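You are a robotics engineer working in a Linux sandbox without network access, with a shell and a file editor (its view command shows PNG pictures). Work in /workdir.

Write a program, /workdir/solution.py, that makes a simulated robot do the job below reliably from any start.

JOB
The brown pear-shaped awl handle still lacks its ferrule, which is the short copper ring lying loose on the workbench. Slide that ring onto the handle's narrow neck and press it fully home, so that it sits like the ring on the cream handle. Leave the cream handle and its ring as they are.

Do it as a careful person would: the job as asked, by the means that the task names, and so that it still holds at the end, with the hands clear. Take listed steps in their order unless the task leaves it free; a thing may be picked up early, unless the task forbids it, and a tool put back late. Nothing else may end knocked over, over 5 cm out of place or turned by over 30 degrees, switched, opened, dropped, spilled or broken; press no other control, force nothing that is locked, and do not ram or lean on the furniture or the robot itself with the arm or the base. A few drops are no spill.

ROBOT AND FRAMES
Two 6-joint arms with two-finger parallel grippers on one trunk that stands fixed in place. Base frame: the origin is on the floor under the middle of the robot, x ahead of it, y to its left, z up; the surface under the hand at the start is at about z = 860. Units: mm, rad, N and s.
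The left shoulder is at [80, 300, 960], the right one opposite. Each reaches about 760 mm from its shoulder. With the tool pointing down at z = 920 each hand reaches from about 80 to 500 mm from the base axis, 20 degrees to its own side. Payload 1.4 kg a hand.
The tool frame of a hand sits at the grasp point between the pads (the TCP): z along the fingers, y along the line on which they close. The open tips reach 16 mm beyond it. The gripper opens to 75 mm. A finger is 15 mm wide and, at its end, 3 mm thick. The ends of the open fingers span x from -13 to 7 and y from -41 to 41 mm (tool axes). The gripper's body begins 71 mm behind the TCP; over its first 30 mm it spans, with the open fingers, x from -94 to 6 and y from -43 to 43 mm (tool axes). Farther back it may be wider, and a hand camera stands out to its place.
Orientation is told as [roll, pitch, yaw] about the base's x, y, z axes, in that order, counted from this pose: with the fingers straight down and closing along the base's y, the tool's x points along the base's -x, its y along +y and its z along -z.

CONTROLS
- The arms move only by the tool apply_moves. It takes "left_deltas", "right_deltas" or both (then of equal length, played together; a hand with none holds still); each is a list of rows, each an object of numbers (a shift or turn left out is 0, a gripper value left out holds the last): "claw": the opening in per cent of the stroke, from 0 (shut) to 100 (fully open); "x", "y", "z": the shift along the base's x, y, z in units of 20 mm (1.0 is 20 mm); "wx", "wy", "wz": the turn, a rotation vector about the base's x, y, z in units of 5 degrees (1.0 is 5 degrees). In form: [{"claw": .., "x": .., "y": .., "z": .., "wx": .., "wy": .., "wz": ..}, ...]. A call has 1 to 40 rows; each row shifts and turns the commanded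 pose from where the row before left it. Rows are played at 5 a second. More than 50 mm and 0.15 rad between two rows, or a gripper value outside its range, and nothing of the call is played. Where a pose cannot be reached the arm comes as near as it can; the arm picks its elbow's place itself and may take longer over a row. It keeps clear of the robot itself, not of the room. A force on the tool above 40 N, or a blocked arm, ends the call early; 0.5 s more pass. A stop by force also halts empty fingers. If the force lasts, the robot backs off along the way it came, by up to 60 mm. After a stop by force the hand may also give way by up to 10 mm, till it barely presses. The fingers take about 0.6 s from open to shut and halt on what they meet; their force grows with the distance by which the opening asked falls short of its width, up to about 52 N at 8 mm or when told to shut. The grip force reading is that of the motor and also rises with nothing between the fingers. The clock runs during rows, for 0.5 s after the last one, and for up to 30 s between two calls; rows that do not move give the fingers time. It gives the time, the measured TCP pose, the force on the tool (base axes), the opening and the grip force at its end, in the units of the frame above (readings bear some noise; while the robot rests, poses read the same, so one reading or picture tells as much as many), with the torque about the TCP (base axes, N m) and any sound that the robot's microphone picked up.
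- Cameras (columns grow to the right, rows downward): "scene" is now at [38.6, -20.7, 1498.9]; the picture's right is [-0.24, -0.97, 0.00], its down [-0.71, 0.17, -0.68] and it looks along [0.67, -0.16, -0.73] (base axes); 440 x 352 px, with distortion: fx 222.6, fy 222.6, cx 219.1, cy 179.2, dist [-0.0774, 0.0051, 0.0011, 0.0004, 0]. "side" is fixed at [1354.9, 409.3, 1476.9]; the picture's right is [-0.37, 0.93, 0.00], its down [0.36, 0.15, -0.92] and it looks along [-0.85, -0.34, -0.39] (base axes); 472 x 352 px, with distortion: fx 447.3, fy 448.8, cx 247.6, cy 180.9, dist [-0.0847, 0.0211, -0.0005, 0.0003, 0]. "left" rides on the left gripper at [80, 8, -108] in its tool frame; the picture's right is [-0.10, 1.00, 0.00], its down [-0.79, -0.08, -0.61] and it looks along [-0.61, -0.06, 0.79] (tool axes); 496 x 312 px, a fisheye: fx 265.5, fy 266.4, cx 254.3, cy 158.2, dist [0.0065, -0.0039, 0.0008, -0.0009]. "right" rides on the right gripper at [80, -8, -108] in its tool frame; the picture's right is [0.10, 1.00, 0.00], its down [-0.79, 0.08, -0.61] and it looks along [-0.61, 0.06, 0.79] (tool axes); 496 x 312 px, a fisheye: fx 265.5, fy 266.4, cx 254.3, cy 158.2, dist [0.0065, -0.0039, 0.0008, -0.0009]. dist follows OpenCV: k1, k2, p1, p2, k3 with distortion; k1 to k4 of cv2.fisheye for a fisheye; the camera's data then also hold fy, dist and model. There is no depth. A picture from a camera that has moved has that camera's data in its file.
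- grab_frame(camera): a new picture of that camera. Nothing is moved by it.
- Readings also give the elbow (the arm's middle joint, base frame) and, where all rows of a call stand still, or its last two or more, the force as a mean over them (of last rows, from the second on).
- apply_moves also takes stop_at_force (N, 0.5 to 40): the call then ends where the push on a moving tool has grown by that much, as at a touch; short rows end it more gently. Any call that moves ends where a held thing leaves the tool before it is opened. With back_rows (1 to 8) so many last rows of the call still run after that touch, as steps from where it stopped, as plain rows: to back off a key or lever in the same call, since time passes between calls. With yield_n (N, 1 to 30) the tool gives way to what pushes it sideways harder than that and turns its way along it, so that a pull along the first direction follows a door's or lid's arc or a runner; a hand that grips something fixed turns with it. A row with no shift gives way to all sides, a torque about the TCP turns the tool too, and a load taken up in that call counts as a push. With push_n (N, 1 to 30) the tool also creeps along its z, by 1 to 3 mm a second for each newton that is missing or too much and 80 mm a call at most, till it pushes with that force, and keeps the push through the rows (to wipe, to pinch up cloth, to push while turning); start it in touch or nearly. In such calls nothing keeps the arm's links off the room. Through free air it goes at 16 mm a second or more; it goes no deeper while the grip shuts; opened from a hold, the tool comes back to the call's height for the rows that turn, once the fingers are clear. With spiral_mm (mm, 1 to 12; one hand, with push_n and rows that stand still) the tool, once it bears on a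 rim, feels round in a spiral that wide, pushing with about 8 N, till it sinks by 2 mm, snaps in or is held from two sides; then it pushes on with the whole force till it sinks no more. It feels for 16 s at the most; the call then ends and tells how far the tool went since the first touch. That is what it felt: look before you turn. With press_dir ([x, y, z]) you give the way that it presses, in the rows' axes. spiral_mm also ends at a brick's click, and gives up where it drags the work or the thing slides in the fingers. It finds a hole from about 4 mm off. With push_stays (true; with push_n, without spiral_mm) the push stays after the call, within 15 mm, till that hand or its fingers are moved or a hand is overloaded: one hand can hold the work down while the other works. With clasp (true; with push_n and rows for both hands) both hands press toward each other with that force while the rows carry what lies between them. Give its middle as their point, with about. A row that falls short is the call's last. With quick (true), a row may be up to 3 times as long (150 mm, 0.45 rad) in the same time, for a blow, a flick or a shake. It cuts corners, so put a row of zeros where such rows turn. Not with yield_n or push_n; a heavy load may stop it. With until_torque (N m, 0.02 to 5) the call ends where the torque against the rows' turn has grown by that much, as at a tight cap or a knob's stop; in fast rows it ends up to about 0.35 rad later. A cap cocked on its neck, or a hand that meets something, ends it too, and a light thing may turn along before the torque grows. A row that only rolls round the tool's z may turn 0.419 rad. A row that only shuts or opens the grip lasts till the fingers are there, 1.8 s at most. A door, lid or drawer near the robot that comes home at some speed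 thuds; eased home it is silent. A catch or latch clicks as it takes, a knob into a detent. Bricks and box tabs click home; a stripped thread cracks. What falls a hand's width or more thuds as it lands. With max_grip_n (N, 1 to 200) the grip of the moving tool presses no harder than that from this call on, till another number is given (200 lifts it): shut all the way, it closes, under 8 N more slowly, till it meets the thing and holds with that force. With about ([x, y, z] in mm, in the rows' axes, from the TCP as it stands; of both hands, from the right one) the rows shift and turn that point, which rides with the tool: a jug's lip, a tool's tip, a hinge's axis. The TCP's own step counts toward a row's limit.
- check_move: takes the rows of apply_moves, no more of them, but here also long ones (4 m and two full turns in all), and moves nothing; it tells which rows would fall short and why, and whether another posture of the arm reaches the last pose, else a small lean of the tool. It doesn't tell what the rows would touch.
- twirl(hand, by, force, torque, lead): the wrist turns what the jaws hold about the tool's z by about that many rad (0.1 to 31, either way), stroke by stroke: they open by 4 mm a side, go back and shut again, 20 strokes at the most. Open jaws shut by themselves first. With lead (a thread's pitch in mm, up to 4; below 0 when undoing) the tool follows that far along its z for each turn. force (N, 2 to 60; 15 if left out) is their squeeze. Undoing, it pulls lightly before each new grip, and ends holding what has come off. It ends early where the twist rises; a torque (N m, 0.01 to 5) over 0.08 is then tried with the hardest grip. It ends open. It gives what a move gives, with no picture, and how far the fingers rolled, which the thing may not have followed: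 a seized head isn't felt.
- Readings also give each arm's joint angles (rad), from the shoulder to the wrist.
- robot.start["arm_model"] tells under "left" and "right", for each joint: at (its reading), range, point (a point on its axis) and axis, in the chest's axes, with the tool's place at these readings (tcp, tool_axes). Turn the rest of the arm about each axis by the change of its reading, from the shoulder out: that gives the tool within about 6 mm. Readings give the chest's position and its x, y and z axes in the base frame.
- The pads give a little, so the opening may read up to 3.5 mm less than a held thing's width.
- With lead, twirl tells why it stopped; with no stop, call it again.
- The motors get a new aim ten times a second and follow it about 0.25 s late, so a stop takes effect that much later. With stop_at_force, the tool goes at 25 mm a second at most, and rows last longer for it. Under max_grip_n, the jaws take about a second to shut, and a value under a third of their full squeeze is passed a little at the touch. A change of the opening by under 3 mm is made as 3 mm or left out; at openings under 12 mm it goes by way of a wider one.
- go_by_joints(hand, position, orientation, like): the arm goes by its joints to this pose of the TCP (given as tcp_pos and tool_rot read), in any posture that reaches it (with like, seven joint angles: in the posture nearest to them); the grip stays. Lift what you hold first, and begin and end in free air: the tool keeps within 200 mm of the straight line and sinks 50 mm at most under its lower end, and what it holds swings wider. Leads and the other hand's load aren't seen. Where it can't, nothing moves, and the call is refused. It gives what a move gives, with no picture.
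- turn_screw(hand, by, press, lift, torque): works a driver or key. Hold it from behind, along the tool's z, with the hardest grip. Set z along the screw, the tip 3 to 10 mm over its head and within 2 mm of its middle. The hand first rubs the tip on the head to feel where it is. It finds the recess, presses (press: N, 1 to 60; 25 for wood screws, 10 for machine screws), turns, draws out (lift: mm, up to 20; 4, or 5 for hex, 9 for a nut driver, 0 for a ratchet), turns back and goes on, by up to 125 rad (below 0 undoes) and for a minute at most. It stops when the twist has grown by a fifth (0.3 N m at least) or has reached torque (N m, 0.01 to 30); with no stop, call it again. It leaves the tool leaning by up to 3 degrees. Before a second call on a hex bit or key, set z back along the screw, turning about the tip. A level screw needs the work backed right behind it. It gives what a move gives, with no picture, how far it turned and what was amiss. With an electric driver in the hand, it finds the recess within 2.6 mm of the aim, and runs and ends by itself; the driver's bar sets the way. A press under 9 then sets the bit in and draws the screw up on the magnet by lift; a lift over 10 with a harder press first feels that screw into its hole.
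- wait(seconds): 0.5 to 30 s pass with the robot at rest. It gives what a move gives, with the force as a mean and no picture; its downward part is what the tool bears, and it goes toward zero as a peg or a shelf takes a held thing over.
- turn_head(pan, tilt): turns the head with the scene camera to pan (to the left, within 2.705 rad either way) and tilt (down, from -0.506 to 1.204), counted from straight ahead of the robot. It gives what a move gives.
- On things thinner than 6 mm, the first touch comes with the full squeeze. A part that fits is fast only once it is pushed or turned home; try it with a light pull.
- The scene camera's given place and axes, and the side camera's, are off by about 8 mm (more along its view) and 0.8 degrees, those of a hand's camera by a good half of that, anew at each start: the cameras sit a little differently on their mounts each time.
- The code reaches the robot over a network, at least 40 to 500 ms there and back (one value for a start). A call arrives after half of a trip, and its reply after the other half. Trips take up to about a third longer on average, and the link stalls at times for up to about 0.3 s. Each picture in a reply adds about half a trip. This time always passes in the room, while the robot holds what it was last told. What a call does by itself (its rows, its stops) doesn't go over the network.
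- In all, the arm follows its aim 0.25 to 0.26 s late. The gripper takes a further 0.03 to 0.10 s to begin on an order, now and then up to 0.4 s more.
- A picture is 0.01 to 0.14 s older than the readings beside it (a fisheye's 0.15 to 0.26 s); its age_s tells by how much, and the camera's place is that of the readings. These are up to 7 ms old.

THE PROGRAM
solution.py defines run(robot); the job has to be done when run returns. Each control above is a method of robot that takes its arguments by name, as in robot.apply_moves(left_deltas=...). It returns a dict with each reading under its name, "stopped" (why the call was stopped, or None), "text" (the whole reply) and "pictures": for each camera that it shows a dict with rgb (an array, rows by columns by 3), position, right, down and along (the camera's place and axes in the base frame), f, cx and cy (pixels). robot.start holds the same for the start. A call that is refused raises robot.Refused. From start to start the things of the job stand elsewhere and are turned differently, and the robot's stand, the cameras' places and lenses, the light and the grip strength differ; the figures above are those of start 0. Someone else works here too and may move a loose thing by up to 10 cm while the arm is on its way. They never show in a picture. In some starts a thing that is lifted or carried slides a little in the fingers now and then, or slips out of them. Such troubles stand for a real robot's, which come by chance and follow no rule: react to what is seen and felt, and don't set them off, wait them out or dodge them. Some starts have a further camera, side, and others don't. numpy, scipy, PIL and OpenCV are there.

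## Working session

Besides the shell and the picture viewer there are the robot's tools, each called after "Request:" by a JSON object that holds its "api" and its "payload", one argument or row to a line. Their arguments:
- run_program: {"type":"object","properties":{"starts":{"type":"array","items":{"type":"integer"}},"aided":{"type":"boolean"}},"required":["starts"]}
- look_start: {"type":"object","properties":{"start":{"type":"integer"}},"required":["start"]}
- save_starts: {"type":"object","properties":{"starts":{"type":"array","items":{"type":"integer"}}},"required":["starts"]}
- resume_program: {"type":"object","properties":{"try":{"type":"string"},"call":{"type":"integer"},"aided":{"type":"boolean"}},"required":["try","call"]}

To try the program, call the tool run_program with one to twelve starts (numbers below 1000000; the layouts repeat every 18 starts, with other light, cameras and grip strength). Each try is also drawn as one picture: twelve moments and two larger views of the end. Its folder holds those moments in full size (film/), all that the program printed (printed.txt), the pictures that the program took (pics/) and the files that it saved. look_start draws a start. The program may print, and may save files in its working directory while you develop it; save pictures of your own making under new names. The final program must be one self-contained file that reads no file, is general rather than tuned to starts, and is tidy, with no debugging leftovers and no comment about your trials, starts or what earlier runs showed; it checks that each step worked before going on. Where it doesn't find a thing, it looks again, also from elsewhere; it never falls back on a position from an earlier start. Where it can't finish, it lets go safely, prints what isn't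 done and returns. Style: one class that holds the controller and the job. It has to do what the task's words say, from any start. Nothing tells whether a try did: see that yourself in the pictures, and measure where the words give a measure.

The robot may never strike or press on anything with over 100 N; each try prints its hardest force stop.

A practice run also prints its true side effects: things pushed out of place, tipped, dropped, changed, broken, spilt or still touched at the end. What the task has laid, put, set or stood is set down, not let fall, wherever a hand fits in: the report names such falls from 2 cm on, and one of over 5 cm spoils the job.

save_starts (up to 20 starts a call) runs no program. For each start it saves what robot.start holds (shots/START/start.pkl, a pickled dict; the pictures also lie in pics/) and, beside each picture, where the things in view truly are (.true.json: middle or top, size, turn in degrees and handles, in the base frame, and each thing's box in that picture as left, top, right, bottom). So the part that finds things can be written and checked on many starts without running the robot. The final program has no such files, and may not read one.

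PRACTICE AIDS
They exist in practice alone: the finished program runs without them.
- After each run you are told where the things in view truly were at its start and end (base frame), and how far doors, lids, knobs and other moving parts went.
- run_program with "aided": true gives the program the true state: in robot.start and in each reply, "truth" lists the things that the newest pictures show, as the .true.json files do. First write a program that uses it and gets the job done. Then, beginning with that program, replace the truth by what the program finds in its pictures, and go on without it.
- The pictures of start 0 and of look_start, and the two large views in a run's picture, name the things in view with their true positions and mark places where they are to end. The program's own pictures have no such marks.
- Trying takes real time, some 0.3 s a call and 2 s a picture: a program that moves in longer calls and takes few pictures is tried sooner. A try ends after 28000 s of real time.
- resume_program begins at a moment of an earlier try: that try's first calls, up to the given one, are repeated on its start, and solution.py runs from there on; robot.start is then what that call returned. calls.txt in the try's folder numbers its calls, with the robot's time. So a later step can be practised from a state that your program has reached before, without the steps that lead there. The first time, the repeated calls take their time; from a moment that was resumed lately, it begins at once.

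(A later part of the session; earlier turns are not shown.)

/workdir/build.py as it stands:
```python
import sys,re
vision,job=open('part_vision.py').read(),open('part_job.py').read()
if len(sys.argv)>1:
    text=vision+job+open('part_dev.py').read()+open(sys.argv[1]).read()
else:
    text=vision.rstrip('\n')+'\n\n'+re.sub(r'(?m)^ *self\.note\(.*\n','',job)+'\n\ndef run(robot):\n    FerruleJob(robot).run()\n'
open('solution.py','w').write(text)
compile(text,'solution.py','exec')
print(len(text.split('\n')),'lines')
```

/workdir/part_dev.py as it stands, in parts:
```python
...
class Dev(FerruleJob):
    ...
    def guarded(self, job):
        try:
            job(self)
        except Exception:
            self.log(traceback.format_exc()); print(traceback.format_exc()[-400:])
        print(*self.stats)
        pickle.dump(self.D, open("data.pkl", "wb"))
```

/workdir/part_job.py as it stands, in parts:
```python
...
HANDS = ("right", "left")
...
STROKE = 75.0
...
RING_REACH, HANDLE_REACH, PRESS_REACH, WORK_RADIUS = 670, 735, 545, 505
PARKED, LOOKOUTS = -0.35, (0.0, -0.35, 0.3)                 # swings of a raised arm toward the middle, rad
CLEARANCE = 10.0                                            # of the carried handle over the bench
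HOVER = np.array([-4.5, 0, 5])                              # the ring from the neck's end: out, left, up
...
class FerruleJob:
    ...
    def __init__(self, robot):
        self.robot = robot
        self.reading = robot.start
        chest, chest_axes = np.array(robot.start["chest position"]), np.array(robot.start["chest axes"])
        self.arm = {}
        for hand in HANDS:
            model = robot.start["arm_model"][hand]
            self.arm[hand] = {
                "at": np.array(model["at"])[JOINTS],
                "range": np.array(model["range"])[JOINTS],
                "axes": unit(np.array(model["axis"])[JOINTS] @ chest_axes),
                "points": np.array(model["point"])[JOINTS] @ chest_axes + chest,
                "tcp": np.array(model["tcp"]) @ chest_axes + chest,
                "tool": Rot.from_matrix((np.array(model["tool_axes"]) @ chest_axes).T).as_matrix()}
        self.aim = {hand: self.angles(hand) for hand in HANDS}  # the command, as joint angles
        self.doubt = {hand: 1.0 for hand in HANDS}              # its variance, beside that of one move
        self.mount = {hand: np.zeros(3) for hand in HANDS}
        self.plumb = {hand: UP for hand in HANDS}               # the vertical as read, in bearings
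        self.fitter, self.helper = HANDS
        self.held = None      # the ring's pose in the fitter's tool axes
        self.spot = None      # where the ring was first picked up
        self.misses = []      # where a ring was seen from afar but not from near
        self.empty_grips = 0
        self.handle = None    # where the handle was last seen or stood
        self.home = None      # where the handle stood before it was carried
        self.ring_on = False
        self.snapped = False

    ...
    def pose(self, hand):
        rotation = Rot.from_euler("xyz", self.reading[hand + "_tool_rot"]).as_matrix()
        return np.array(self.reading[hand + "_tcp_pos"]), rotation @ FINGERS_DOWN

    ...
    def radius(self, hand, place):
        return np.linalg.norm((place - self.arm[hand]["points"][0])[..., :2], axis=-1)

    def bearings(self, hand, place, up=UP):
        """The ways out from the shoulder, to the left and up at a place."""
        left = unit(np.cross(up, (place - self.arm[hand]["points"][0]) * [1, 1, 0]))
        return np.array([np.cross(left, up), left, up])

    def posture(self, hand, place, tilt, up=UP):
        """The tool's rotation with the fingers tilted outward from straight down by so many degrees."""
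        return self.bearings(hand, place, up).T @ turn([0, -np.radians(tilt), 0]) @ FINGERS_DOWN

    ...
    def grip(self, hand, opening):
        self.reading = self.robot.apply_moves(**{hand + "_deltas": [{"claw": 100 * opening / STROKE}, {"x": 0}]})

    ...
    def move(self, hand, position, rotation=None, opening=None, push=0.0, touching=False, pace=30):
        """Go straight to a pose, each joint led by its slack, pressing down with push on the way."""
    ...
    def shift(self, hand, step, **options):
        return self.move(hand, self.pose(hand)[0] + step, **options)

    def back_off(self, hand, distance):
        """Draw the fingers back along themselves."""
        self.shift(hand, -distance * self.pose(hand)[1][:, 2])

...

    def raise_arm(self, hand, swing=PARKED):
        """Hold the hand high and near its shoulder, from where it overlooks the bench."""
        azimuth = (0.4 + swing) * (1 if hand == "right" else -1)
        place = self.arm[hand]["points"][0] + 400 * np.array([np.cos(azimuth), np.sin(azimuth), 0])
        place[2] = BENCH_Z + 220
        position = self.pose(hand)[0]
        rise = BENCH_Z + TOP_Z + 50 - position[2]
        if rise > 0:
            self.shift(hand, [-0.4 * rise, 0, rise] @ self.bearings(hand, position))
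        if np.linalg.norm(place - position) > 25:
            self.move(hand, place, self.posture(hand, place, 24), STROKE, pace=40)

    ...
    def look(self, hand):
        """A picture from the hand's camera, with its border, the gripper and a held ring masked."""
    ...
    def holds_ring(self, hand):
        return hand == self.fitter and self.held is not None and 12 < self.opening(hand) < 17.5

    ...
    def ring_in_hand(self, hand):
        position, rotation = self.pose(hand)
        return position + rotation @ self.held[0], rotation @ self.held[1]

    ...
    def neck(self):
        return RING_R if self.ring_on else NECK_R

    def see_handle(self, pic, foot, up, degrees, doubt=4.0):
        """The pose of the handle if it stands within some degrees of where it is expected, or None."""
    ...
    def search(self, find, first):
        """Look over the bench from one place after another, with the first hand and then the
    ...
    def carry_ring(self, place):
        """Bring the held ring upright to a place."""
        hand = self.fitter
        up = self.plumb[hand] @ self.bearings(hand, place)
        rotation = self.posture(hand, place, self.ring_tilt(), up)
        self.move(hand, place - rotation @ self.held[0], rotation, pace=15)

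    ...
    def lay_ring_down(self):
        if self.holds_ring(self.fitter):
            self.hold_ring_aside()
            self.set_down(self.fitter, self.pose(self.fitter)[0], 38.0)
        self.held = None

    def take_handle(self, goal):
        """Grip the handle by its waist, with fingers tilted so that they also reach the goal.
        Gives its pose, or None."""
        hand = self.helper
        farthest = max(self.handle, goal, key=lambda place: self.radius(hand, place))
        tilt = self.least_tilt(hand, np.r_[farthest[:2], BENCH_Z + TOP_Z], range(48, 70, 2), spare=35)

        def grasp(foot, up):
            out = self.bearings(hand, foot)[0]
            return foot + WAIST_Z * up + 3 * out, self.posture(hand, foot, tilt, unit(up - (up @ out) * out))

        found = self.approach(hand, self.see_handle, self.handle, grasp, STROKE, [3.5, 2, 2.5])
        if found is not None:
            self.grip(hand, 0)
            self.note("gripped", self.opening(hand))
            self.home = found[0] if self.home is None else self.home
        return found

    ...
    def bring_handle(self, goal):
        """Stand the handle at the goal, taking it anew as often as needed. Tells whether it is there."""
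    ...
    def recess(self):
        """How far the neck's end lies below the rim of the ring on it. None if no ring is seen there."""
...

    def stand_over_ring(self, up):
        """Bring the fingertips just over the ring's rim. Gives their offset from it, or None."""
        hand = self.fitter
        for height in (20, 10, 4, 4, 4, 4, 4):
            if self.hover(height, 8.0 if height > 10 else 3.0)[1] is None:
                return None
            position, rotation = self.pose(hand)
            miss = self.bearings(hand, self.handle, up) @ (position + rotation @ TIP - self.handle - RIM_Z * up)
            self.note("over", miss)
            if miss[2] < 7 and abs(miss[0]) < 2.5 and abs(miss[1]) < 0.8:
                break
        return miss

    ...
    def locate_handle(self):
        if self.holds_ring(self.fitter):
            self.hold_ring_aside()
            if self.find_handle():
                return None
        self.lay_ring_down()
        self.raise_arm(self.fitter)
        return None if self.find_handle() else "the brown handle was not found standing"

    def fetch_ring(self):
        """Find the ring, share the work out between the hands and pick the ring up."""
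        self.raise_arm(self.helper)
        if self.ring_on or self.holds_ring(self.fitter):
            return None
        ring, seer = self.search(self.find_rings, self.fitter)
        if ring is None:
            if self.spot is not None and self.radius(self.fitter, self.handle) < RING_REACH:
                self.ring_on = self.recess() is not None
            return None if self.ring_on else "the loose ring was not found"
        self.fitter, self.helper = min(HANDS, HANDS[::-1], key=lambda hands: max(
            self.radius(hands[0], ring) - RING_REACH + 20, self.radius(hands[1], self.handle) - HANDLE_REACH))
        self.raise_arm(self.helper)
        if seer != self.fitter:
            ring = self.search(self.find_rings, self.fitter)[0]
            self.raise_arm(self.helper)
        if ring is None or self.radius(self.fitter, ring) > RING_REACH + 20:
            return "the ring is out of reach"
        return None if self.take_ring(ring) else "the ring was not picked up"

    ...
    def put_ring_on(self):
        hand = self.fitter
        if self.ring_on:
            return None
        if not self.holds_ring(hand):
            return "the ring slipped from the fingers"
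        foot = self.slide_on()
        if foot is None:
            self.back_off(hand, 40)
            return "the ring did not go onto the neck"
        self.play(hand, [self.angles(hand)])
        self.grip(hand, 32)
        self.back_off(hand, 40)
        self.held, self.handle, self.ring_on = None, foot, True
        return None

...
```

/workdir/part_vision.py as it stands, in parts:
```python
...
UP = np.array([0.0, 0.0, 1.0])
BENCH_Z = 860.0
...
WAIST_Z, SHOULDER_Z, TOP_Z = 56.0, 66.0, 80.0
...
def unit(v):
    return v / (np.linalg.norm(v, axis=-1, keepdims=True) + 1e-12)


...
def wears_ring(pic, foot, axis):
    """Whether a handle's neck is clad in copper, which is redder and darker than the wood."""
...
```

```bash
cd /workdir && cp part_job.py part_job_v6.py && python3 - <<'E'
s=open('part_job.py').read()
def rep(a,b):
    global s
    assert s.count(a)==1,(s.count(a),a)
    s=s.replace(a,b)
rep('''        self.home = None      # where the handle stood before it was carried
''','''        self.home = None      # where the handle stood before it was carried
        self.carrier = None   # and the hand that took it from there
''')
rep('''            out = self.bearings(hand, foot)[0]
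            return foot + WAIST_Z * up + 3 * out, self.posture(hand, foot, tilt, unit(up - (up @ out) * out))
''','''            out = self.bearings(hand, foot)[0]
            allowed = min(tilt, FLATTEST - np.degrees(up @ out))
            return foot + WAIST_Z * up + 3 * out, self.posture(hand, foot, allowed, unit(up - (up @ out) * out))
''')
rep('''            self.home = found[0] if self.home is None else self.home
''','''            if self.home is None:
                self.home, self.carrier = found[0], hand
''')
rep('''CLEARANCE = 10.0  ''','''FLATTEST = 69.0                                             # tilt at which the camera just clears the bench
CLEARANCE = 10.0  ''')
rep('''    def stand_over_ring(self, up):''','''    def ring_on_neck(self):
        """Look from near whether a ring that left the fingers has stayed on the neck."""
        hand = self.fitter
        top = self.handle * [1, 1, 0] + (BENCH_Z + TOP_Z) * UP
        self.raise_arm(hand, None)
        self.move(hand, top + [-55, 0, 45] @ self.bearings(hand, top), self.posture(hand, top, 34), STROKE)
        pic = self.look(hand)
        seen = self.see_handle(pic, top - TOP_Z * UP, UP, 15.0)
        if seen is None or not wears_ring(pic, *seen):
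            return False
        self.handle = seen[0]
        return True

    def stand_over_ring(self, up):''')
rep('''        self.raise_arm(hand, None)
''','''        self.clear(hand)
''')
rep('''    def raise_arm(self, hand, swing=PARKED):
        """Hold the hand high and near its shoulder, from where it overlooks the bench."""
        azimuth = (0.4 + swing) * (1 if hand == "right" else -1)
        place = self.arm[hand]["points"][0] + 400 * np.array([np.cos(azimuth), np.sin(azimuth), 0])
        place[2] = BENCH_Z + 220
        position = self.pose(hand)[0]
        rise = BENCH_Z + TOP_Z + 50 - position[2]
        if rise > 0:
            self.shift(hand, [-0.4 * rise, 0, rise] @ self.bearings(hand, position))
        if np.linalg.norm(place - position) > 25:
''','''    def clear(self, hand):
        """Lift the hand above all that stands on the bench."""
        position = self.pose(hand)[0]
        rise = BENCH_Z + TOP_Z + 50 - position[2]
        if rise > 0:
            self.shift(hand, [-0.4 * rise, 0, rise] @ self.bearings(hand, position))

    def raise_arm(self, hand, swing=PARKED):
        """Hold the hand high and near its shoulder, from where it overlooks the bench."""
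        azimuth = (0.4 + swing) * (1 if hand == "right" else -1)
        place = self.arm[hand]["points"][0] + 400 * np.array([np.cos(azimuth), np.sin(azimuth), 0])
        place[2] = BENCH_Z + 220
        self.clear(hand)
        if np.linalg.norm(place - self.pose(hand)[0]) > 25:
''')
rep('''        if self.ring_on or self.holds_ring(self.fitter):
            return None
        ring, seer = self.search(self.find_rings, self.fitter)
        if ring is None:
            if self.spot is not None and self.radius(self.fitter, self.handle) < RING_REACH:
                self.ring_on = self.recess() is not None
            return None if self.ring_on else "the loose ring was not found"
''','''        if self.holds_ring(self.fitter):
            return None
        if self.offered and not self.ring_on and self.radius(self.fitter, self.handle) < PRESS_REACH + 60:
            self.ring_on = self.ring_on_neck()
        if self.ring_on:
            return None
        ring, seer = self.search(self.find_rings, self.fitter)
        if ring is None:
            return "the loose ring was not found"
''')
rep('''        self.ring_on = False
''','''        self.offered = False  # whether the ring has been brought to the neck
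        self.ring_on = False
''')
rep('''        foot = self.slide_on()
        if foot is None:
            self.back_off(hand, 40)
''','''        self.offered, foot = True, self.slide_on()
        if foot is None:
            self.shift(hand, 20 * UP, touching=True, pace=8)
            self.back_off(hand, 40)
''')
rep('''        self.raise_arm(self.fitter)
        if self.home is None or self.bring_handle(self.home):
            return None
        return "the handle does not stand in its place"
''','''        for hand in HANDS:
            self.raise_arm(hand)
        if self.home is None:
            return None
        if self.carrier != self.helper:
            self.fitter, self.helper = self.helper, self.fitter
        return None if self.bring_handle(self.home) else "the handle does not stand in its place"
''')
open('part_job.py','w').write(s)
E
cat > exp34.py <<'E'


class Faulty(Dev):
    """Practice only: own drops, to exercise the recovery paths."""
    def __init__(self, robot):
        self.left = 1
        super().__init__(robot)
        self.mode = {693: "drop_neck", 479: "drop_neck", 551: "drop_above", 514: "drop_side"}.get(int(self.T["handle"][0]), "drop_side")
        self.stats.append(self.mode)

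    def once(self, mode):
        hit = self.mode == mode and self.left > 0
        self.left -= hit
        return hit

    def slide_on(self):
        if self.once("drop_above"):
            self.carry_ring(self.ring_in_hand(self.fitter)[0] + [-60, 0, 100])
            self.carry_ring(self.handle * [1, 1, 0] + [-12, 0, 0] @ self.bearings(self.fitter, self.handle) + [0, 0, 975]); self.grip(self.fitter, 30); self.grip(self.fitter, 0); return None
        foot = super().slide_on()
        if self.once("drop_neck"):
            self.grip(self.fitter, 30); return None
        return foot


def run(robot):
    s = Faulty(robot); s.guarded(Dev.run)
E
python3 build.py exp34.py
```

```text
1319 lines
```

Request:
{"api": "run_program", "payload": {
  "starts": [117,126],
  "aided": true
}}

```text
start 117: the program ran to its end; ended at 211 s after 131 calls; force stops 0; side effects: none; picture: runs/032_start117/film.png
truly, at the start (base frame, mm): walnut awl handle middle [693.0, 38.0, 900.0], turned -147.0 degrees; caliper slider middle [541.0, -316.0, 864.0], slid to -0.0 (shut 0.0, open 120.0); sliding caliper middle [590.0, -279.0, 863.0], turned 45.0 degrees; half-inch copper pipe middle [615.0, -325.0, 868.0], turned -134.0 degrees; steel awl shaft middle [671.0, -346.0, 862.0], turned -45.0 degrees; paint brush middle [619.0, -513.0, 868.0], turned -45.0 degrees; steel awl shaft middle [707.0, -382.0, 862.0], turned 140.0 degrees; copper ferrule middle [587.0, -21.0, 867.0], turned -135.0 degrees; pencil middle [721.0, -198.0, 864.0], turned -50.0 degrees; cherry blank middle [778.0, -148.0, 880.0], turned -48.0 degrees; wooden mallet middle [817.0, -442.0, 890.0], turned -135.0 degrees
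truly, at the end (base frame, mm): walnut awl handle middle [696.0, 35.0, 900.0], turned -148.0 degrees; caliper slider middle [541.0, -316.0, 864.0], slid to -0.0 (shut 0.0, open 120.0); sliding caliper middle [590.0, -279.0, 863.0], turned 45.0 degrees; half-inch copper pipe middle [615.0, -325.0, 868.0], turned -134.0 degrees; steel awl shaft middle [671.0, -346.0, 862.0], turned -45.0 degrees; steel awl shaft middle [707.0, -382.0, 862.0], turned 140.0 degrees; pencil middle [721.0, -198.0, 864.0], turned -50.0 degrees; paint brush middle [619.0, -513.0, 868.0], turned -45.0 degrees; copper ferrule middle [696.0, 35.0, 933.0], turned -121.0 degrees; cherry blank middle [778.0, -148.0, 880.0], turned -48.0 degrees; wooden mallet middle [817.0, -442.0, 890.0], turned -135.0 degrees
truly, parts that move: caliper slider slides from 0 (shut) to 120 (open) mm: -0 at the start, -0 to -0 on the way, -0 at the end
The ring is pressed home.
drop_neck G 8/4:-9 the ring did not go onto the neck r0.2 G

start 126: the program ran to its end; ended at 238 s after 139 calls; force stops 0; side effects: none; picture: runs/032_start126/film.png
truly, at the start (base frame, mm): walnut awl handle middle [479.0, 62.0, 900.0], turned 128.0 degrees; copper ferrule middle [530.0, -150.0, 867.0], turned -90.0 degrees; sliding caliper middle [714.0, -330.0, 863.0], turned 90.0 degrees; caliper slider middle [706.0, -391.0, 864.0], slid to -0.0 (shut 0.0, open 120.0); speed dial middle [682.0, 444.0, 967.0], turned to 0.0 degrees (shut 0.0, open 270.0); lathe switch middle [687.0, 492.0, 965.0], turned to -16.0 degrees (shut -16.0, open 16.0); pencil middle [750.0, -180.0, 864.0], turned -5.0 degrees; half-inch copper pipe middle [765.0, -345.0, 868.0], turned -89.0 degrees; cherry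 blank middle [755.0, -105.0, 880.0], turned -3.0 degrees; steel awl shaft middle [819.0, -320.0, 862.0], turned 0.0 degrees; spindle gouge middle [861.0, 187.0, 877.0], turned -1.0 degrees; maple blank middle [750.0, -30.0, 880.0], turned 2.0 degrees
truly, at the end (base frame, mm): walnut awl handle middle [482.0, 61.0, 900.0], turned 126.0 degrees; copper ferrule middle [482.0, 61.0, 933.0], turned -75.0 degrees; speed dial middle [682.0, 444.0, 967.0], turned to 0.0 degrees (shut 0.0, open 270.0); lathe switch middle [687.0, 492.0, 965.0], turned to -16.0 degrees (shut -16.0, open 16.0); sliding caliper middle [714.0, -330.0, 863.0], turned 90.0 degrees; caliper slider middle [706.0, -391.0, 864.0], slid to -0.0 (shut 0.0, open 120.0); pencil middle [750.0, -180.0, 864.0], turned -5.0 degrees; half-inch copper pipe middle [765.0, -345.0, 868.0], turned -89.0 degrees; cherry blank middle [755.0, -105.0, 880.0], turned -3.0 degrees; steel awl shaft middle [819.0, -320.0, 862.0], turned 0.0 degrees; spindle gouge middle [861.0, 187.0, 877.0], turned -1.0 degrees; maple blank middle [750.0, -30.0, 880.0], turned 2.0 degrees; tailstock screw handwheel middle [799.0, 560.0, 1129.0], turned to -0.0 degrees (shut 0.0, open 360.0)
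truly, parts that move: caliper slider slides from 0 (shut) to 120 (open) mm: -0 at the start, -0 to -0 on the way, -0 at the end; speed dial turns from 0 (shut) to 270 (open) degrees: 0 at the start, 0 to 0 on the way, 0 at the end; lathe switch turns from -16 (shut) to 16 (open) degrees: -16 at the start, -16 to -16 on the way, -16 at the end; tailstock screw handwheel turns from 0 (shut) to 360 (open) degrees: -0 at the start, -0 to -0 on the way, -0 at the end
The ring is pressed home.
drop_neck G 8/4:-1 9/6:-9 the ring did not go onto the neck r0.3 G
```

```bash
cd /workdir && python3 build.py && awk 'length>115{print FILENAME": "FNR": "length}' solution.py; python3 -m pyflakes solution.py 2>&1 | head; grep -n "note\|#" solution.py | cut -c1-170
```

```text
1187 lines
solution.py: 313: 119
solution.py: 343: 117
solution.py: 369: 120
solution.py: 585: 122
solution.py: 720: 116
solution.py: 823: 116
solution.py: 902: 122
solution.py: 1055: 124
python3.13: No module named pyflakes
16:# The parts: the handle's radius over its height, its neck with the pilot hole, and the ring.
26:# ---------------------------------------------------------------- geometry and cameras
119:# ---------------------------------------------------------------- fitting outlines to edges
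185:# ---------------------------------------------------------------- the handle
330:# ---------------------------------------------------------------- the ring
433:# ---------------------------------------------------------------- the robot
437:STIFFNESS = np.array([80e3, 80e3, 80e3, 10e3, 10e3, 10e3])  # of the joints, N mm / rad
438:SLACK = np.array([4.5, 13, 9, 7, 5.5, 5]) / 1000            # lead that overcomes their friction, rad
439:FLEX = 0.07                                                 # give of the links beside that of the joints
440:STOP_PUSH = 3.0                                             # what is left of a hard push that was stopped
442:TIP = np.array([5.0, 0.0, 15.5])                            # lowest corner of a tilted finger, tool axes
443:FINGER = [(16, -5, 1.5), (4, -13.5, 4.1), (-11, -24, 6.7),  # sections of a finger: z, least x, thickness
447:# Distances from the shoulder: the farthest grips, and where the wrist can still press straight down.
449:PARKED, LOOKOUTS = -0.35, (0.0, -0.35, 0.3)                 # swings of a raised arm toward the middle, rad
450:FLATTEST = 69.0                                             # tilt at which the camera just clears the bench
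451:CLEARANCE = 10.0                                            # of the carried handle over the bench
452:HOVER = np.array([-4.5, 0, 5])                              # the ring from the neck's end: out, left, up
453:HOOKS = ((8, 4), (9, 6), (7, 3), (10, 4), (6, 5), (8, 8))   # the ring's lean in degrees, and its drag
454:RIM_Z = TOP_Z + 1.5                                         # of a ring that is on the neck but not home
474:        self.aim = {hand: self.angles(hand) for hand in HANDS}  # the command, as joint angles
475:        self.doubt = {hand: 1.0 for hand in HANDS}              # its variance, beside that of one move
477:        self.plumb = {hand: UP for hand in HANDS}               # the vertical as read, in bearings
479:        self.held = None      # the ring's pose in the fitter's tool axes
480:        self.spot = None      # where the ring was first picked up
481:        self.misses = []      # where a ring was seen from afar but not from near
483:        self.handle = None    # where the handle was last seen or stood
484:        self.home = None      # where the handle stood before it was carried
485:        self.carrier = None   # and the hand that took it from there
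486:        self.offered = False  # whether the ring has been brought to the neck
490:    # ------------------------------------------------------------ kinematics
547:    # ------------------------------------------------------------ motion
630:    # ------------------------------------------------------------ seeing
692:            guess = pic["position"] + 0.92 * place - RING_H * up  # from too near, it shrinks onto the outline
700:            if abs(change) > degrees ** 2 / 2:  # a faint rim makes the ring look small, a glare large
718:        if max(quality for _, _, quality in fits) < 0.22:  # before wood of its own colour only its edges show
769:    # ------------------------------------------------------------ picking up and setting down
927:    # ------------------------------------------------------------ fitting the ring
936:        farther = 2.0  # than the camera judges the handle to be; the ring's touch on the neck tells more
1071:    # ------------------------------------------------------------ the job
1072:    # Each step gives what held it up, or None.
```

Request:
{"api": "run_program", "payload": {
  "starts": [200,201,202,203,204,205,206,207,208,209,210,211]
}}

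```text
start 200: the program ran to its end; ended at 235 s after 133 calls; force stops 0; side effects: none; picture: runs/033_start200/film.png
truly, at the start (base frame, mm): walnut awl handle middle [551.0, 2.0, 900.0], turned 29.0 degrees; caliper slider middle [541.0, -387.0, 864.0], slid to -0.0 (shut 0.0, open 120.0); sliding caliper middle [590.0, -349.0, 863.0], turned 45.0 degrees; half-inch copper pipe middle [615.0, -396.0, 868.0], turned -134.0 degrees; copper ferrule middle [587.0, -92.0, 867.0], turned -135.0 degrees; pencil middle [721.0, -269.0, 864.0], turned -50.0 degrees; steel awl shaft middle [707.0, -452.0, 862.0], turned 140.0 degrees; paint brush middle [619.0, -583.0, 868.0], turned -45.0 degrees; cherry blank middle [778.0, -219.0, 880.0], turned -48.0 degrees
truly, at the end (base frame, mm): walnut awl handle middle [552.0, -3.0, 900.0], turned 29.0 degrees; sliding caliper middle [590.0, -349.0, 863.0], turned 45.0 degrees; caliper slider middle [541.0, -387.0, 864.0], slid to -0.0 (shut 0.0, open 120.0); half-inch copper pipe middle [615.0, -396.0, 868.0], turned -134.0 degrees; copper ferrule middle [552.0, -3.0, 933.0], turned -124.0 degrees; steel awl shaft middle [671.0, -417.0, 862.0], turned -45.0 degrees; pencil middle [721.0, -269.0, 864.0], turned -50.0 degrees; steel awl shaft middle [707.0, -452.0, 862.0], turned 140.0 degrees; cherry blank middle [778.0, -219.0, 880.0], turned -48.0 degrees; paint brush middle [619.0, -583.0, 868.0], turned -45.0 degrees; maple blank middle [827.0, -163.0, 880.0], turned -43.0 degrees
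truly, parts that move: caliper slider slides from 0 (shut) to 120 (open) mm: -0 at the start, -0 to -0 on the way, -0 at the end
The ring is pressed home.

start 201: the program ran to its end; ended at 251 s after 158 calls; force stops 0; side effects: none; picture: runs/033_start201/film.png
truly, at the start (base frame, mm): walnut awl handle middle [514.0, 151.0, 900.0], turned -40.0 degrees; copper ferrule middle [630.0, -50.0, 867.0], turned -90.0 degrees; caliper slider middle [806.0, -291.0, 864.0], slid to -0.0 (shut 0.0, open 120.0); sliding caliper middle [814.0, -230.0, 863.0], turned 90.0 degrees
truly, at the end (base frame, mm): walnut awl handle middle [515.0, 151.0, 900.0], turned -43.0 degrees; copper ferrule middle [515.0, 151.0, 933.0], turned -65.0 degrees; sliding caliper middle [814.0, -230.0, 863.0], turned 90.0 degrees; caliper slider middle [806.0, -291.0, 864.0], slid to -0.0 (shut 0.0, open 120.0); speed dial middle [782.0, 544.0, 967.0], turned to 0.0 degrees (shut 0.0, open 270.0)
truly, parts that move: caliper slider slides from 0 (shut) to 120 (open) mm: -0 at the start, -0 to -0 on the way, -0 at the end; speed dial turns from 0 (shut) to 270 (open) degrees: 0 at the start, 0 to 0 on the way, 0 at the end
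The ring is pressed home.

start 202: the program ran to its end; ended at 211 s after 144 calls; force stops 0; side effects: none; picture: runs/033_start202/film.png
truly, at the start (base frame, mm): walnut awl handle middle [548.0, 126.0, 900.0], turned -52.0 degrees; copper ferrule middle [480.0, -100.0, 867.0], turned -90.0 degrees; sliding caliper middle [664.0, -280.0, 863.0], turned 90.0 degrees; caliper slider middle [656.0, -341.0, 864.0], slid to -0.0 (shut 0.0, open 120.0); speed dial middle [632.0, 494.0, 967.0], turned to 0.0 degrees (shut 0.0, open 270.0); half-inch copper pipe middle [715.0, -295.0, 868.0], turned -89.0 degrees; pencil middle [700.0, -130.0, 864.0], turned -5.0 degrees; lathe switch middle [637.0, 542.0, 965.0], turned to -16.0 degrees (shut -16.0, open 16.0); steel awl shaft middle [769.0, -270.0, 862.0], turned 0.0 degrees; spindle gouge middle [811.0, 237.0, 877.0], turned -1.0 degrees; cherry blank middle [705.0, -55.0, 880.0], turned -3.0 degrees; maple blank middle [700.0, 20.0, 880.0], turned 2.0 degrees; parting tool middle [811.0, 169.0, 877.0], turned 1.0 degrees; roughing gouge middle [811.0, 305.0, 877.0], turned 2.0 degrees; steel awl shaft middle [820.0, -270.0, 862.0], turned -175.0 degrees
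truly, at the end (base frame, mm): walnut awl handle middle [550.0, 119.0, 900.0], turned -48.0 degrees; copper ferrule middle [550.0, 119.0, 933.0], turned -60.0 degrees; speed dial middle [632.0, 494.0, 967.0], turned to 0.0 degrees (shut 0.0, open 270.0); sliding caliper middle [664.0, -280.0, 863.0], turned 90.0 degrees; caliper slider middle [656.0, -341.0, 864.0], slid to -0.0 (shut 0.0, open 120.0); lathe switch middle [637.0, 542.0, 965.0], turned to -16.0 degrees (shut -16.0, open 16.0); half-inch copper pipe middle [715.0, -295.0, 868.0], turned -89.0 degrees; pencil middle [700.0, -130.0, 864.0], turned -5.0 degrees; spindle gouge middle [811.0, 237.0, 877.0], turned -1.0 degrees; steel awl shaft middle [769.0, -270.0, 862.0], turned 0.0 degrees; cherry blank middle [705.0, -55.0, 880.0], turned -3.0 degrees; maple blank middle [700.0, 20.0, 880.0], turned 2.0 degrees; parting tool middle [811.0, 169.0, 877.0], turned 1.0 degrees; roughing gouge middle [811.0, 305.0, 877.0], turned 2.0 degrees; steel awl shaft middle [820.0, -270.0, 862.0], turned -175.0 degrees; tailstock screw handwheel middle [749.0, 610.0, 1129.0], turned to -0.0 degrees (shut 0.0, open 360.0)
truly, parts that move: caliper slider slides from 0 (shut) to 120 (open) mm: -0 at the start, -0 to -0 on the way, -0 at the end; speed dial turns from 0 (shut) to 270 (open) degrees: 0 at the start, 0 to 0 on the way, 0 at the end; lathe switch turns from -16 (shut) to 16 (open) degrees: -16 at the start, -16 to -16 on the way, -16 at the end; tailstock screw handwheel turns from 0 (shut) to 360 (open) degrees: -0 at the start, -0 to -0 on the way, -0 at the end
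The ring is pressed home.

start 203: the program ran to its end; ended at 182 s after 139 calls; force stops 0; side effects: none; picture: runs/033_start203/film.png
truly, at the start (base frame, mm): walnut awl handle middle [635.0, 175.0, 900.0], turned 60.0 degrees; caliper slider middle [505.0, -280.0, 864.0], slid to -0.0 (shut 0.0, open 120.0); sliding caliper middle [554.0, -243.0, 863.0], turned 45.0 degrees; half-inch copper pipe middle [580.0, -290.0, 868.0], turned -134.0 degrees; steel awl shaft middle [636.0, -311.0, 862.0], turned -45.0 degrees; paint brush middle [583.0, -477.0, 868.0], turned -45.0 degrees; steel awl shaft middle [672.0, -346.0, 862.0], turned 140.0 degrees; pencil middle [686.0, -163.0, 864.0], turned -50.0 degrees; copper ferrule middle [552.0, 14.0, 867.0], turned -135.0 degrees; wooden mallet middle [781.0, -407.0, 890.0], turned -135.0 degrees; cherry blank middle [742.0, -113.0, 880.0], turned -48.0 degrees
truly, at the end (base frame, mm): walnut awl handle middle [643.0, 171.0, 900.0], turned 58.0 degrees; caliper slider middle [505.0, -280.0, 864.0], slid to -0.0 (shut 0.0, open 120.0); sliding caliper middle [554.0, -243.0, 863.0], turned 45.0 degrees; half-inch copper pipe middle [580.0, -290.0, 868.0], turned -134.0 degrees; copper ferrule middle [643.0, 171.0, 933.0], turned -118.0 degrees; steel awl shaft middle [636.0, -311.0, 862.0], turned -45.0 degrees; steel awl shaft middle [672.0, -346.0, 862.0], turned 140.0 degrees; paint brush middle [583.0, -477.0, 868.0], turned -45.0 degrees; pencil middle [686.0, -163.0, 864.0], turned -50.0 degrees; wooden mallet middle [781.0, -407.0, 890.0], turned -135.0 degrees; cherry blank middle [742.0, -113.0, 880.0], turned -48.0 degrees; copper ferrule middle [849.0, -226.0,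 933.0], turned -135.0 degrees; maple awl handle middle [849.0, -226.0, 900.0], turned -135.0 degrees; maple blank middle [792.0, -57.0, 880.0], turned -43.0 degrees
truly, parts that move: caliper slider slides from 0 (shut) to 120 (open) mm: -0 at the start, -0 to -0 on the way, -0 at the end
The ring is pressed home.

start 204: the program ran to its end; ended at 175 s after 128 calls; force stops 0; side effects: none; picture: runs/033_start204/film.png
truly, at the start (base frame, mm): walnut awl handle middle [527.0, 64.0, 900.0], turned 6.0 degrees; caliper slider middle [505.0, -351.0, 864.0], slid to -0.0 (shut 0.0, open 120.0); sliding caliper middle [554.0, -314.0, 863.0], turned 45.0 degrees; half-inch copper pipe middle [580.0, -361.0, 868.0], turned -134.0 degrees; steel awl shaft middle [636.0, -381.0, 862.0], turned -45.0 degrees; copper ferrule middle [552.0, -57.0, 867.0], turned -135.0 degrees; pencil middle [686.0, -233.0, 864.0], turned -50.0 degrees; steel awl shaft middle [672.0, -417.0, 862.0], turned 140.0 degrees; paint brush middle [583.0, -548.0, 868.0], turned -45.0 degrees; cherry blank middle [742.0, -184.0, 880.0], turned -48.0 degrees; wooden mallet middle [781.0, -477.0, 890.0], turned -135.0 degrees; maple blank middle [792.0, -127.0, 880.0], turned -43.0 degrees
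truly, at the end (base frame, mm): walnut awl handle middle [529.0, 63.0, 900.0], turned -2.0 degrees; caliper slider middle [505.0, -351.0, 864.0], slid to -0.0 (shut 0.0, open 120.0); sliding caliper middle [554.0, -314.0, 863.0], turned 45.0 degrees; half-inch copper pipe middle [580.0, -361.0, 868.0], turned -134.0 degrees; copper ferrule middle [529.0, 63.0, 933.0], turned -129.0 degrees; steel awl shaft middle [636.0, -381.0, 862.0], turned -45.0 degrees; pencil middle [686.0, -233.0, 864.0], turned -50.0 degrees; steel awl shaft middle [672.0, -417.0, 862.0], turned 140.0 degrees; cherry blank middle [742.0, -184.0, 880.0], turned -48.0 degrees; paint brush middle [583.0, -548.0, 868.0], turned -45.0 degrees; wooden mallet middle [781.0, -477.0, 890.0], turned -135.0 degrees; copper ferrule middle [849.0, -297.0, 933.0], turned -135.0 degrees; maple blank middle [792.0, -127.0, 880.0], turned -43.0 degrees; maple awl handle middle [849.0, -297.0, 900.0], turned -135.0 degrees
truly, parts that move: caliper slider slides from 0 (shut) to 120 (open) mm: -0 at the start, -0 to -0 on the way, -0 at the end
The ring is pressed home.

start 205: the program ran to its end; ended at 98 s after 62 calls; force stops 0; side effects: walnut awl handle tipped; walnut awl handle was pushed out of place; picture: runs/033_start205/film.png
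truly, at the start (base frame, mm): walnut awl handle middle [470.0, 42.0, 900.0], turned 167.0 degrees; caliper slider middle [606.0, -291.0, 864.0], slid to -0.0 (shut 0.0, open 120.0); sliding caliper middle [614.0, -230.0, 863.0], turned 90.0 degrees; copper ferrule middle [430.0, -50.0, 867.0], turned -90.0 degrees; half-inch copper pipe middle [665.0, -245.0, 868.0], turned -89.0 degrees; speed dial middle [582.0, 544.0, 967.0], turned to 0.0 degrees (shut 0.0, open 270.0); spindle gouge middle [761.0, 287.0, 877.0], turned -1.0 degrees; pencil middle [650.0, -80.0, 864.0], turned -5.0 degrees; steel awl shaft middle [719.0, -220.0, 862.0], turned 0.0 degrees; maple blank middle [650.0, 70.0, 880.0], turned 2.0 degrees; lathe switch middle [587.0, 592.0, 965.0], turned to -16.0 degrees (shut -16.0, open 16.0); parting tool middle [761.0, 219.0, 877.0], turned 1.0 degrees; roughing gouge middle [761.0, 355.0, 877.0], turned 2.0 degrees; steel awl shaft middle [770.0, -220.0, 862.0], turned -175.0 degrees; cherry blank middle [655.0, -5.0, 880.0], turned -3.0 degrees; round-nose scraper middle [761.0, 151.0, 877.0], turned -2.0 degrees
truly, at the end (base frame, mm): walnut awl handle middle [535.0, 83.0, 876.0], turned 113.0 degrees; caliper slider middle [606.0, -291.0, 864.0], slid to -0.0 (shut 0.0, open 120.0); sliding caliper middle [614.0, -230.0, 863.0], turned 90.0 degrees; copper ferrule middle [562.0, 102.0, 869.0], turned -52.0 degrees; half-inch copper pipe middle [665.0, -245.0, 868.0], turned -89.0 degrees; speed dial middle [582.0, 544.0, 967.0], turned to 0.0 degrees (shut 0.0, open 270.0); spindle gouge middle [761.0, 287.0, 877.0], turned -1.0 degrees; maple blank middle [650.0, 70.0, 880.0], turned 2.0 degrees; steel awl shaft middle [719.0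, -220.0, 862.0], turned 0.0 degrees; pencil middle [650.0, -80.0, 864.0], turned -5.0 degrees; parting tool middle [761.0, 219.0, 877.0], turned 1.0 degrees; roughing gouge middle [761.0, 355.0, 877.0], turned 2.0 degrees; steel awl shaft middle [770.0, -220.0, 862.0], turned -175.0 degrees; round-nose scraper middle [761.0, 151.0, 877.0], turned -2.0 degrees; cherry blank middle [655.0, -5.0, 880.0], turned -3.0 degrees; paint brush middle [800.0, -375.0, 868.0], turned 0.0 degrees
truly, parts that move: caliper slider slides from 0 (shut) to 120 (open) mm: -0 at the start, -0 to -0 on the way, -0 at the end; speed dial turns from 0 (shut) to 270 (open) degrees: 0 at the start, 0 to 0 on the way, 0 at the end; lathe switch turns from -16 (shut) to 16 (open) degrees: -16 at the start, -16 to -16 on the way, -16 at the end
The ring is pressed home.

start 206: the program ran to its end; ended at 183 s after 116 calls; force stops 0; side effects: none; picture: runs/033_start206/film.png
truly, at the start (base frame, mm): walnut awl handle middle [675.0, -12.0, 900.0], turned 101.0 degrees; caliper slider middle [505.0, -351.0, 864.0], slid to -0.0 (shut 0.0, open 120.0); sliding caliper middle [554.0, -314.0, 863.0], turned 45.0 degrees; half-inch copper pipe middle [580.0, -361.0, 868.0], turned -134.0 degrees; steel awl shaft middle [636.0, -381.0, 862.0], turned -45.0 degrees; copper ferrule middle [552.0, -57.0, 867.0], turned -135.0 degrees; pencil middle [686.0, -233.0, 864.0], turned -50.0 degrees; steel awl shaft middle [672.0, -417.0, 862.0], turned 140.0 degrees; paint brush middle [583.0, -548.0, 868.0], turned -45.0 degrees; cherry blank middle [742.0, -184.0, 880.0], turned -48.0 degrees; wooden mallet middle [781.0, -477.0, 890.0], turned -135.0 degrees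; maple blank middle [792.0, -127.0, 880.0], turned -43.0 degrees
truly, at the end (base frame, mm): walnut awl handle middle [678.0, -11.0, 900.0], turned 105.0 degrees; caliper slider middle [505.0, -351.0, 864.0], slid to -0.0 (shut 0.0, open 120.0); sliding caliper middle [554.0, -314.0, 863.0], turned 45.0 degrees; half-inch copper pipe middle [580.0, -361.0, 868.0], turned -134.0 degrees; steel awl shaft middle [636.0, -381.0, 862.0], turned -45.0 degrees; pencil middle [686.0, -233.0, 864.0], turned -50.0 degrees; steel awl shaft middle [672.0, -417.0, 862.0], turned 140.0 degrees; cherry blank middle [742.0, -184.0, 880.0], turned -48.0 degrees; paint brush middle [583.0, -548.0, 868.0], turned -45.0 degrees; copper ferrule middle [678.0, -11.0, 933.0], turned -123.0 degrees; wooden mallet middle [781.0, -477.0, 890.0], turned -135.0 degrees; copper ferrule middle [849.0, -297.0, 933.0], turned -135.0 degrees; maple blank middle [792.0, -127.0, 880.0], turned -43.0 degrees; maple awl handle middle [849.0, -297.0, 900.0], turned -135.0 degrees
truly, parts that move: caliper slider slides from 0 (shut) to 120 (open) mm: -0 at the start, -0 to -0 on the way, -0 at the end
The ring is pressed home.

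start 207: the program ran to its end; ended at 174 s after 121 calls; force stops 0; side effects: none; picture: runs/033_start207/film.png
truly, at the start (base frame, mm): walnut awl handle middle [693.0, 38.0, 900.0], turned -147.0 degrees; caliper slider middle [541.0, -316.0, 864.0], slid to -0.0 (shut 0.0, open 120.0); sliding caliper middle [590.0, -279.0, 863.0], turned 45.0 degrees; half-inch copper pipe middle [615.0, -325.0, 868.0], turned -134.0 degrees; steel awl shaft middle [671.0, -346.0, 862.0], turned -45.0 degrees; paint brush middle [619.0, -513.0, 868.0], turned -45.0 degrees; steel awl shaft middle [707.0, -382.0, 862.0], turned 140.0 degrees; copper ferrule middle [587.0, -21.0, 867.0], turned -135.0 degrees; pencil middle [721.0, -198.0, 864.0], turned -50.0 degrees; cherry blank middle [778.0, -148.0, 880.0], turned -48.0 degrees; wooden mallet middle [817.0, -442.0, 890.0], turned -135.0 degrees
truly, at the end (base frame, mm): walnut awl handle middle [693.0, 36.0, 900.0], turned -150.0 degrees; caliper slider middle [541.0, -316.0, 864.0], slid to -0.0 (shut 0.0, open 120.0); sliding caliper middle [590.0, -279.0, 863.0], turned 45.0 degrees; half-inch copper pipe middle [615.0, -325.0, 868.0], turned -134.0 degrees; steel awl shaft middle [671.0, -346.0, 862.0], turned -45.0 degrees; steel awl shaft middle [707.0, -382.0, 862.0], turned 140.0 degrees; pencil middle [721.0, -198.0, 864.0], turned -50.0 degrees; paint brush middle [619.0, -513.0, 868.0], turned -45.0 degrees; copper ferrule middle [693.0, 36.0, 933.0], turned -119.0 degrees; cherry blank middle [778.0, -148.0, 880.0], turned -48.0 degrees; wooden mallet middle [817.0, -442.0, 890.0], turned -135.0 degrees
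truly, parts that move: caliper slider slides from 0 (shut) to 120 (open) mm: -0 at the start, -0 to -0 on the way, -0 at the end
The ring is pressed home.

start 208: the program ran to its end; ended at 203 s after 156 calls; force stops 0; side effects: none; picture: runs/033_start208/film.png
truly, at the start (base frame, mm): walnut awl handle middle [489.0, 62.0, 900.0], turned 56.0 degrees; copper ferrule middle [530.0, -50.0, 867.0], turned -90.0 degrees; caliper slider middle [706.0, -291.0, 864.0], slid to -0.0 (shut 0.0, open 120.0); sliding caliper middle [714.0, -230.0, 863.0], turned 90.0 degrees; half-inch copper pipe middle [765.0, -245.0, 868.0], turned -89.0 degrees; speed dial middle [682.0, 544.0, 967.0], turned to 0.0 degrees (shut 0.0, open 270.0); pencil middle [750.0, -80.0, 864.0], turned -5.0 degrees; lathe switch middle [687.0, 592.0, 965.0], turned to -16.0 degrees (shut -16.0, open 16.0); maple blank middle [750.0, 70.0, 880.0], turned 2.0 degrees; steel awl shaft middle [819.0, -220.0, 862.0], turned 0.0 degrees; spindle gouge middle [861.0, 287.0, 877.0], turned -1.0 degrees
truly, at the end (base frame, mm): walnut awl handle middle [489.0, 59.0, 900.0], turned 50.0 degrees; copper ferrule middle [489.0, 59.0, 933.0], turned -75.0 degrees; sliding caliper middle [714.0, -230.0, 863.0], turned 90.0 degrees; caliper slider middle [706.0, -291.0, 864.0], slid to -0.0 (shut 0.0, open 120.0); speed dial middle [682.0, 544.0, 967.0], turned to 0.0 degrees (shut 0.0, open 270.0); half-inch copper pipe middle [765.0, -245.0, 868.0], turned -89.0 degrees; lathe switch middle [687.0, 592.0, 965.0], turned to -16.0 degrees (shut -16.0, open 16.0); pencil middle [750.0, -80.0, 864.0], turned -5.0 degrees; maple blank middle [750.0, 70.0, 880.0],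 turned 2.0 degrees; steel awl shaft middle [819.0, -220.0, 862.0], turned 0.0 degrees; spindle gouge middle [861.0, 287.0, 877.0], turned -1.0 degrees; parting tool middle [861.0, 219.0, 877.0], turned 1.0 degrees; cherry blank middle [755.0, -5.0, 880.0], turned -3.0 degrees
truly, parts that move: caliper slider slides from 0 (shut) to 120 (open) mm: -0 at the start, -0 to -0 on the way, -0 at the end; speed dial turns from 0 (shut) to 270 (open) degrees: 0 at the start, 0 to 0 on the way, 0 at the end; lathe switch turns from -16 (shut) to 16 (open) degrees: -16 at the start, -16 to -16 on the way, -16 at the end
The ring is pressed home.

start 209: the program ran to its end; ended at 173 s after 113 calls; force stops 0; side effects: none; picture: runs/033_start209/film.png
truly, at the start (base frame, mm): walnut awl handle middle [559.0, 28.0, 900.0], turned -124.0 degrees; caliper slider middle [505.0, -351.0, 864.0], slid to -0.0 (shut 0.0, open 120.0); sliding caliper middle [554.0, -314.0, 863.0], turned 45.0 degrees; half-inch copper pipe middle [580.0, -361.0, 868.0], turned -134.0 degrees; copper ferrule middle [552.0, -57.0, 867.0], turned -135.0 degrees; pencil middle [686.0, -233.0, 864.0], turned -50.0 degrees; steel awl shaft middle [672.0, -417.0, 862.0], turned 140.0 degrees; paint brush middle [583.0, -548.0, 868.0], turned -45.0 degrees; cherry blank middle [742.0, -184.0, 880.0], turned -48.0 degrees; wooden mallet middle [781.0, -477.0, 890.0], turned -135.0 degrees; maple blank middle [792.0, -127.0, 880.0], turned -43.0 degrees
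truly, at the end (base frame, mm): walnut awl handle middle [563.0, 23.0, 900.0], turned -124.0 degrees; caliper slider middle [505.0, -351.0, 864.0], slid to -0.0 (shut 0.0, open 120.0); sliding caliper middle [554.0, -314.0, 863.0], turned 45.0 degrees; half-inch copper pipe middle [580.0, -361.0, 868.0], turned -134.0 degrees; steel awl shaft middle [636.0, -381.0, 862.0], turned -45.0 degrees; copper ferrule middle [563.0, 23.0, 933.0], turned -126.0 degrees; pencil middle [686.0, -233.0, 864.0], turned -50.0 degrees; steel awl shaft middle [672.0, -417.0, 862.0], turned 140.0 degrees; cherry blank middle [742.0, -184.0, 880.0], turned -48.0 degrees; paint brush middle [583.0, -548.0, 868.0], turned -45.0 degrees; wooden mallet middle [781.0, -477.0, 890.0], turned -135.0 degrees; copper ferrule middle [849.0, -297.0, 933.0], turned -135.0 degrees; maple blank middle [792.0, -127.0, 880.0], turned -43.0 degrees; maple awl handle middle [849.0, -297.0, 900.0], turned -135.0 degrees
truly, parts that move: caliper slider slides from 0 (shut) to 120 (open) mm: -0 at the start, -0 to -0 on the way, -0 at the end
The ring is pressed home.

start 210: the program ran to its end; ended at 202 s after 124 calls; force stops 0; side effects: none; picture: runs/033_start210/film.png
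truly, at the start (base frame, mm): walnut awl handle middle [566.0, 60.0, 900.0], turned 26.0 degrees; copper ferrule middle [480.0, -200.0, 867.0], turned -90.0 degrees; speed dial middle [632.0, 394.0, 967.0], turned to 0.0 degrees (shut 0.0, open 270.0); sliding caliper middle [664.0, -380.0, 863.0], turned 90.0 degrees; lathe switch middle [637.0, 442.0, 965.0], turned to -16.0 degrees (shut -16.0, open 16.0); caliper slider middle [656.0, -441.0, 864.0], slid to -0.0 (shut 0.0, open 120.0); pencil middle [700.0, -230.0, 864.0], turned -5.0 degrees; half-inch copper pipe middle [715.0, -395.0, 868.0], turned -89.0 degrees; cherry blank middle [705.0, -155.0, 880.0], turned -3.0 degrees; maple blank middle [700.0, -80.0, 880.0], turned 2.0 degrees; steel awl shaft middle [769.0, -370.0, 862.0], turned 0.0 degrees; clump of shavings before the tailstock middle [658.0, 578.0, 869.0], turned -90.0 degrees; spindle gouge middle [811.0, 137.0, 877.0], turned -1.0 degrees; steel awl shaft middle [820.0, -370.0, 862.0], turned -175.0 degrees; roughing gouge middle [811.0, 205.0, 877.0], turned 2.0 degrees
truly, at the end (base frame, mm): walnut awl handle middle [567.0, 58.0, 900.0], turned 34.0 degrees; speed dial middle [632.0, 394.0, 967.0], turned to 0.0 degrees (shut 0.0, open 270.0); lathe switch middle [637.0, 442.0, 965.0], turned to -16.0 degrees (shut -16.0, open 16.0); copper ferrule middle [567.0, 58.0, 933.0], turned -69.0 degrees; sliding caliper middle [664.0, -380.0, 863.0], turned 90.0 degrees; pencil middle [700.0, -230.0, 864.0], turned -5.0 degrees; caliper slider middle [656.0, -441.0, 864.0], slid to -0.0 (shut 0.0, open 120.0); cherry blank middle [705.0, -155.0, 880.0], turned -3.0 degrees; half-inch copper pipe middle [715.0, -395.0, 868.0], turned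 -89.0 degrees; maple blank middle [700.0, -80.0, 880.0], turned 2.0 degrees; tailstock screw handwheel middle [749.0, 510.0, 1129.0], turned to -0.0 degrees (shut 0.0, open 360.0); steel awl shaft middle [769.0, -370.0, 862.0], turned 0.0 degrees; spindle gouge middle [811.0, 137.0, 877.0], turned -1.0 degrees; clump of shavings before the tailstock middle [658.0, 578.0, 869.0], turned -90.0 degrees; roughing gouge middle [811.0, 205.0, 877.0], turned 2.0 degrees; steel awl shaft middle [820.0, -370.0, 862.0], turned -175.0 degrees
truly, parts that move: speed dial turns from 0 (shut) to 270 (open) degrees: 0 at the start, 0 to 0 on the way, 0 at the end; lathe switch turns from -16 (shut) to 16 (open) degrees: -16 at the start, -16 to -16 on the way, -16 at the end; caliper slider slides from 0 (shut) to 120 (open) mm: -0 at the start, -0 to -0 on the way, -0 at the end; tailstock screw handwheel turns from 0 (shut) to 360 (open) degrees: -0 at the start, -0 to -0 on the way, -0 at the end; tailstock slides from 0 (shut) to 200 (open) mm: 0 at the start, 0 to 0 on the way, 0 at the end
The ring is pressed home.

start 211: the program ran to its end; ended at 241 s after 154 calls; force stops 0; side effects: none; picture: runs/033_start211/film.png
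truly, at the start (base frame, mm): walnut awl handle middle [675.0, -44.0, 900.0], turned 58.0 degrees; caliper slider middle [505.0, -351.0, 864.0], slid to -0.0 (shut 0.0, open 120.0); sliding caliper middle [554.0, -314.0, 863.0], turned 45.0 degrees; half-inch copper pipe middle [580.0, -361.0, 868.0], turned -134.0 degrees; copper ferrule middle [552.0, -57.0, 867.0], turned -135.0 degrees; pencil middle [686.0, -233.0, 864.0], turned -50.0 degrees; steel awl shaft middle [672.0, -417.0, 862.0], turned 140.0 degrees; paint brush middle [583.0, -548.0, 868.0], turned -45.0 degrees; cherry blank middle [742.0, -184.0, 880.0], turned -48.0 degrees; wooden mallet middle [781.0, -477.0, 890.0], turned -135.0 degrees; maple blank middle [792.0, -127.0, 880.0], turned -43.0 degrees
truly, at the end (base frame, mm): walnut awl handle middle [676.0, -40.0, 900.0], turned 57.0 degrees; caliper slider middle [505.0, -351.0, 864.0], slid to -0.0 (shut 0.0, open 120.0); sliding caliper middle [554.0, -314.0, 863.0], turned 45.0 degrees; half-inch copper pipe middle [580.0, -361.0, 868.0], turned -134.0 degrees; steel awl shaft middle [636.0, -381.0, 862.0], turned -45.0 degrees; pencil middle [686.0, -233.0, 864.0], turned -50.0 degrees; steel awl shaft middle [672.0, -417.0, 862.0], turned 140.0 degrees; copper ferrule middle [676.0, -40.0, 933.0], turned -146.0 degrees; cherry blank middle [742.0, -184.0, 880.0], turned -48.0 degrees; paint brush middle [583.0, -548.0, 868.0], turned -45.0 degrees; wooden mallet middle [781.0, -477.0, 890.0], turned -135.0 degrees; copper ferrule middle [849.0, -297.0, 933.0], turned -135.0 degrees; maple blank middle [792.0, -127.0, 880.0], turned -43.0 degrees; maple awl handle middle [849.0, -297.0, 900.0], turned -135.0 degrees
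truly, parts that move: caliper slider slides from 0 (shut) to 120 (open) mm: -0 at the start, -0 to -0 on the way, -0 at the end
The ring is pressed home.
```

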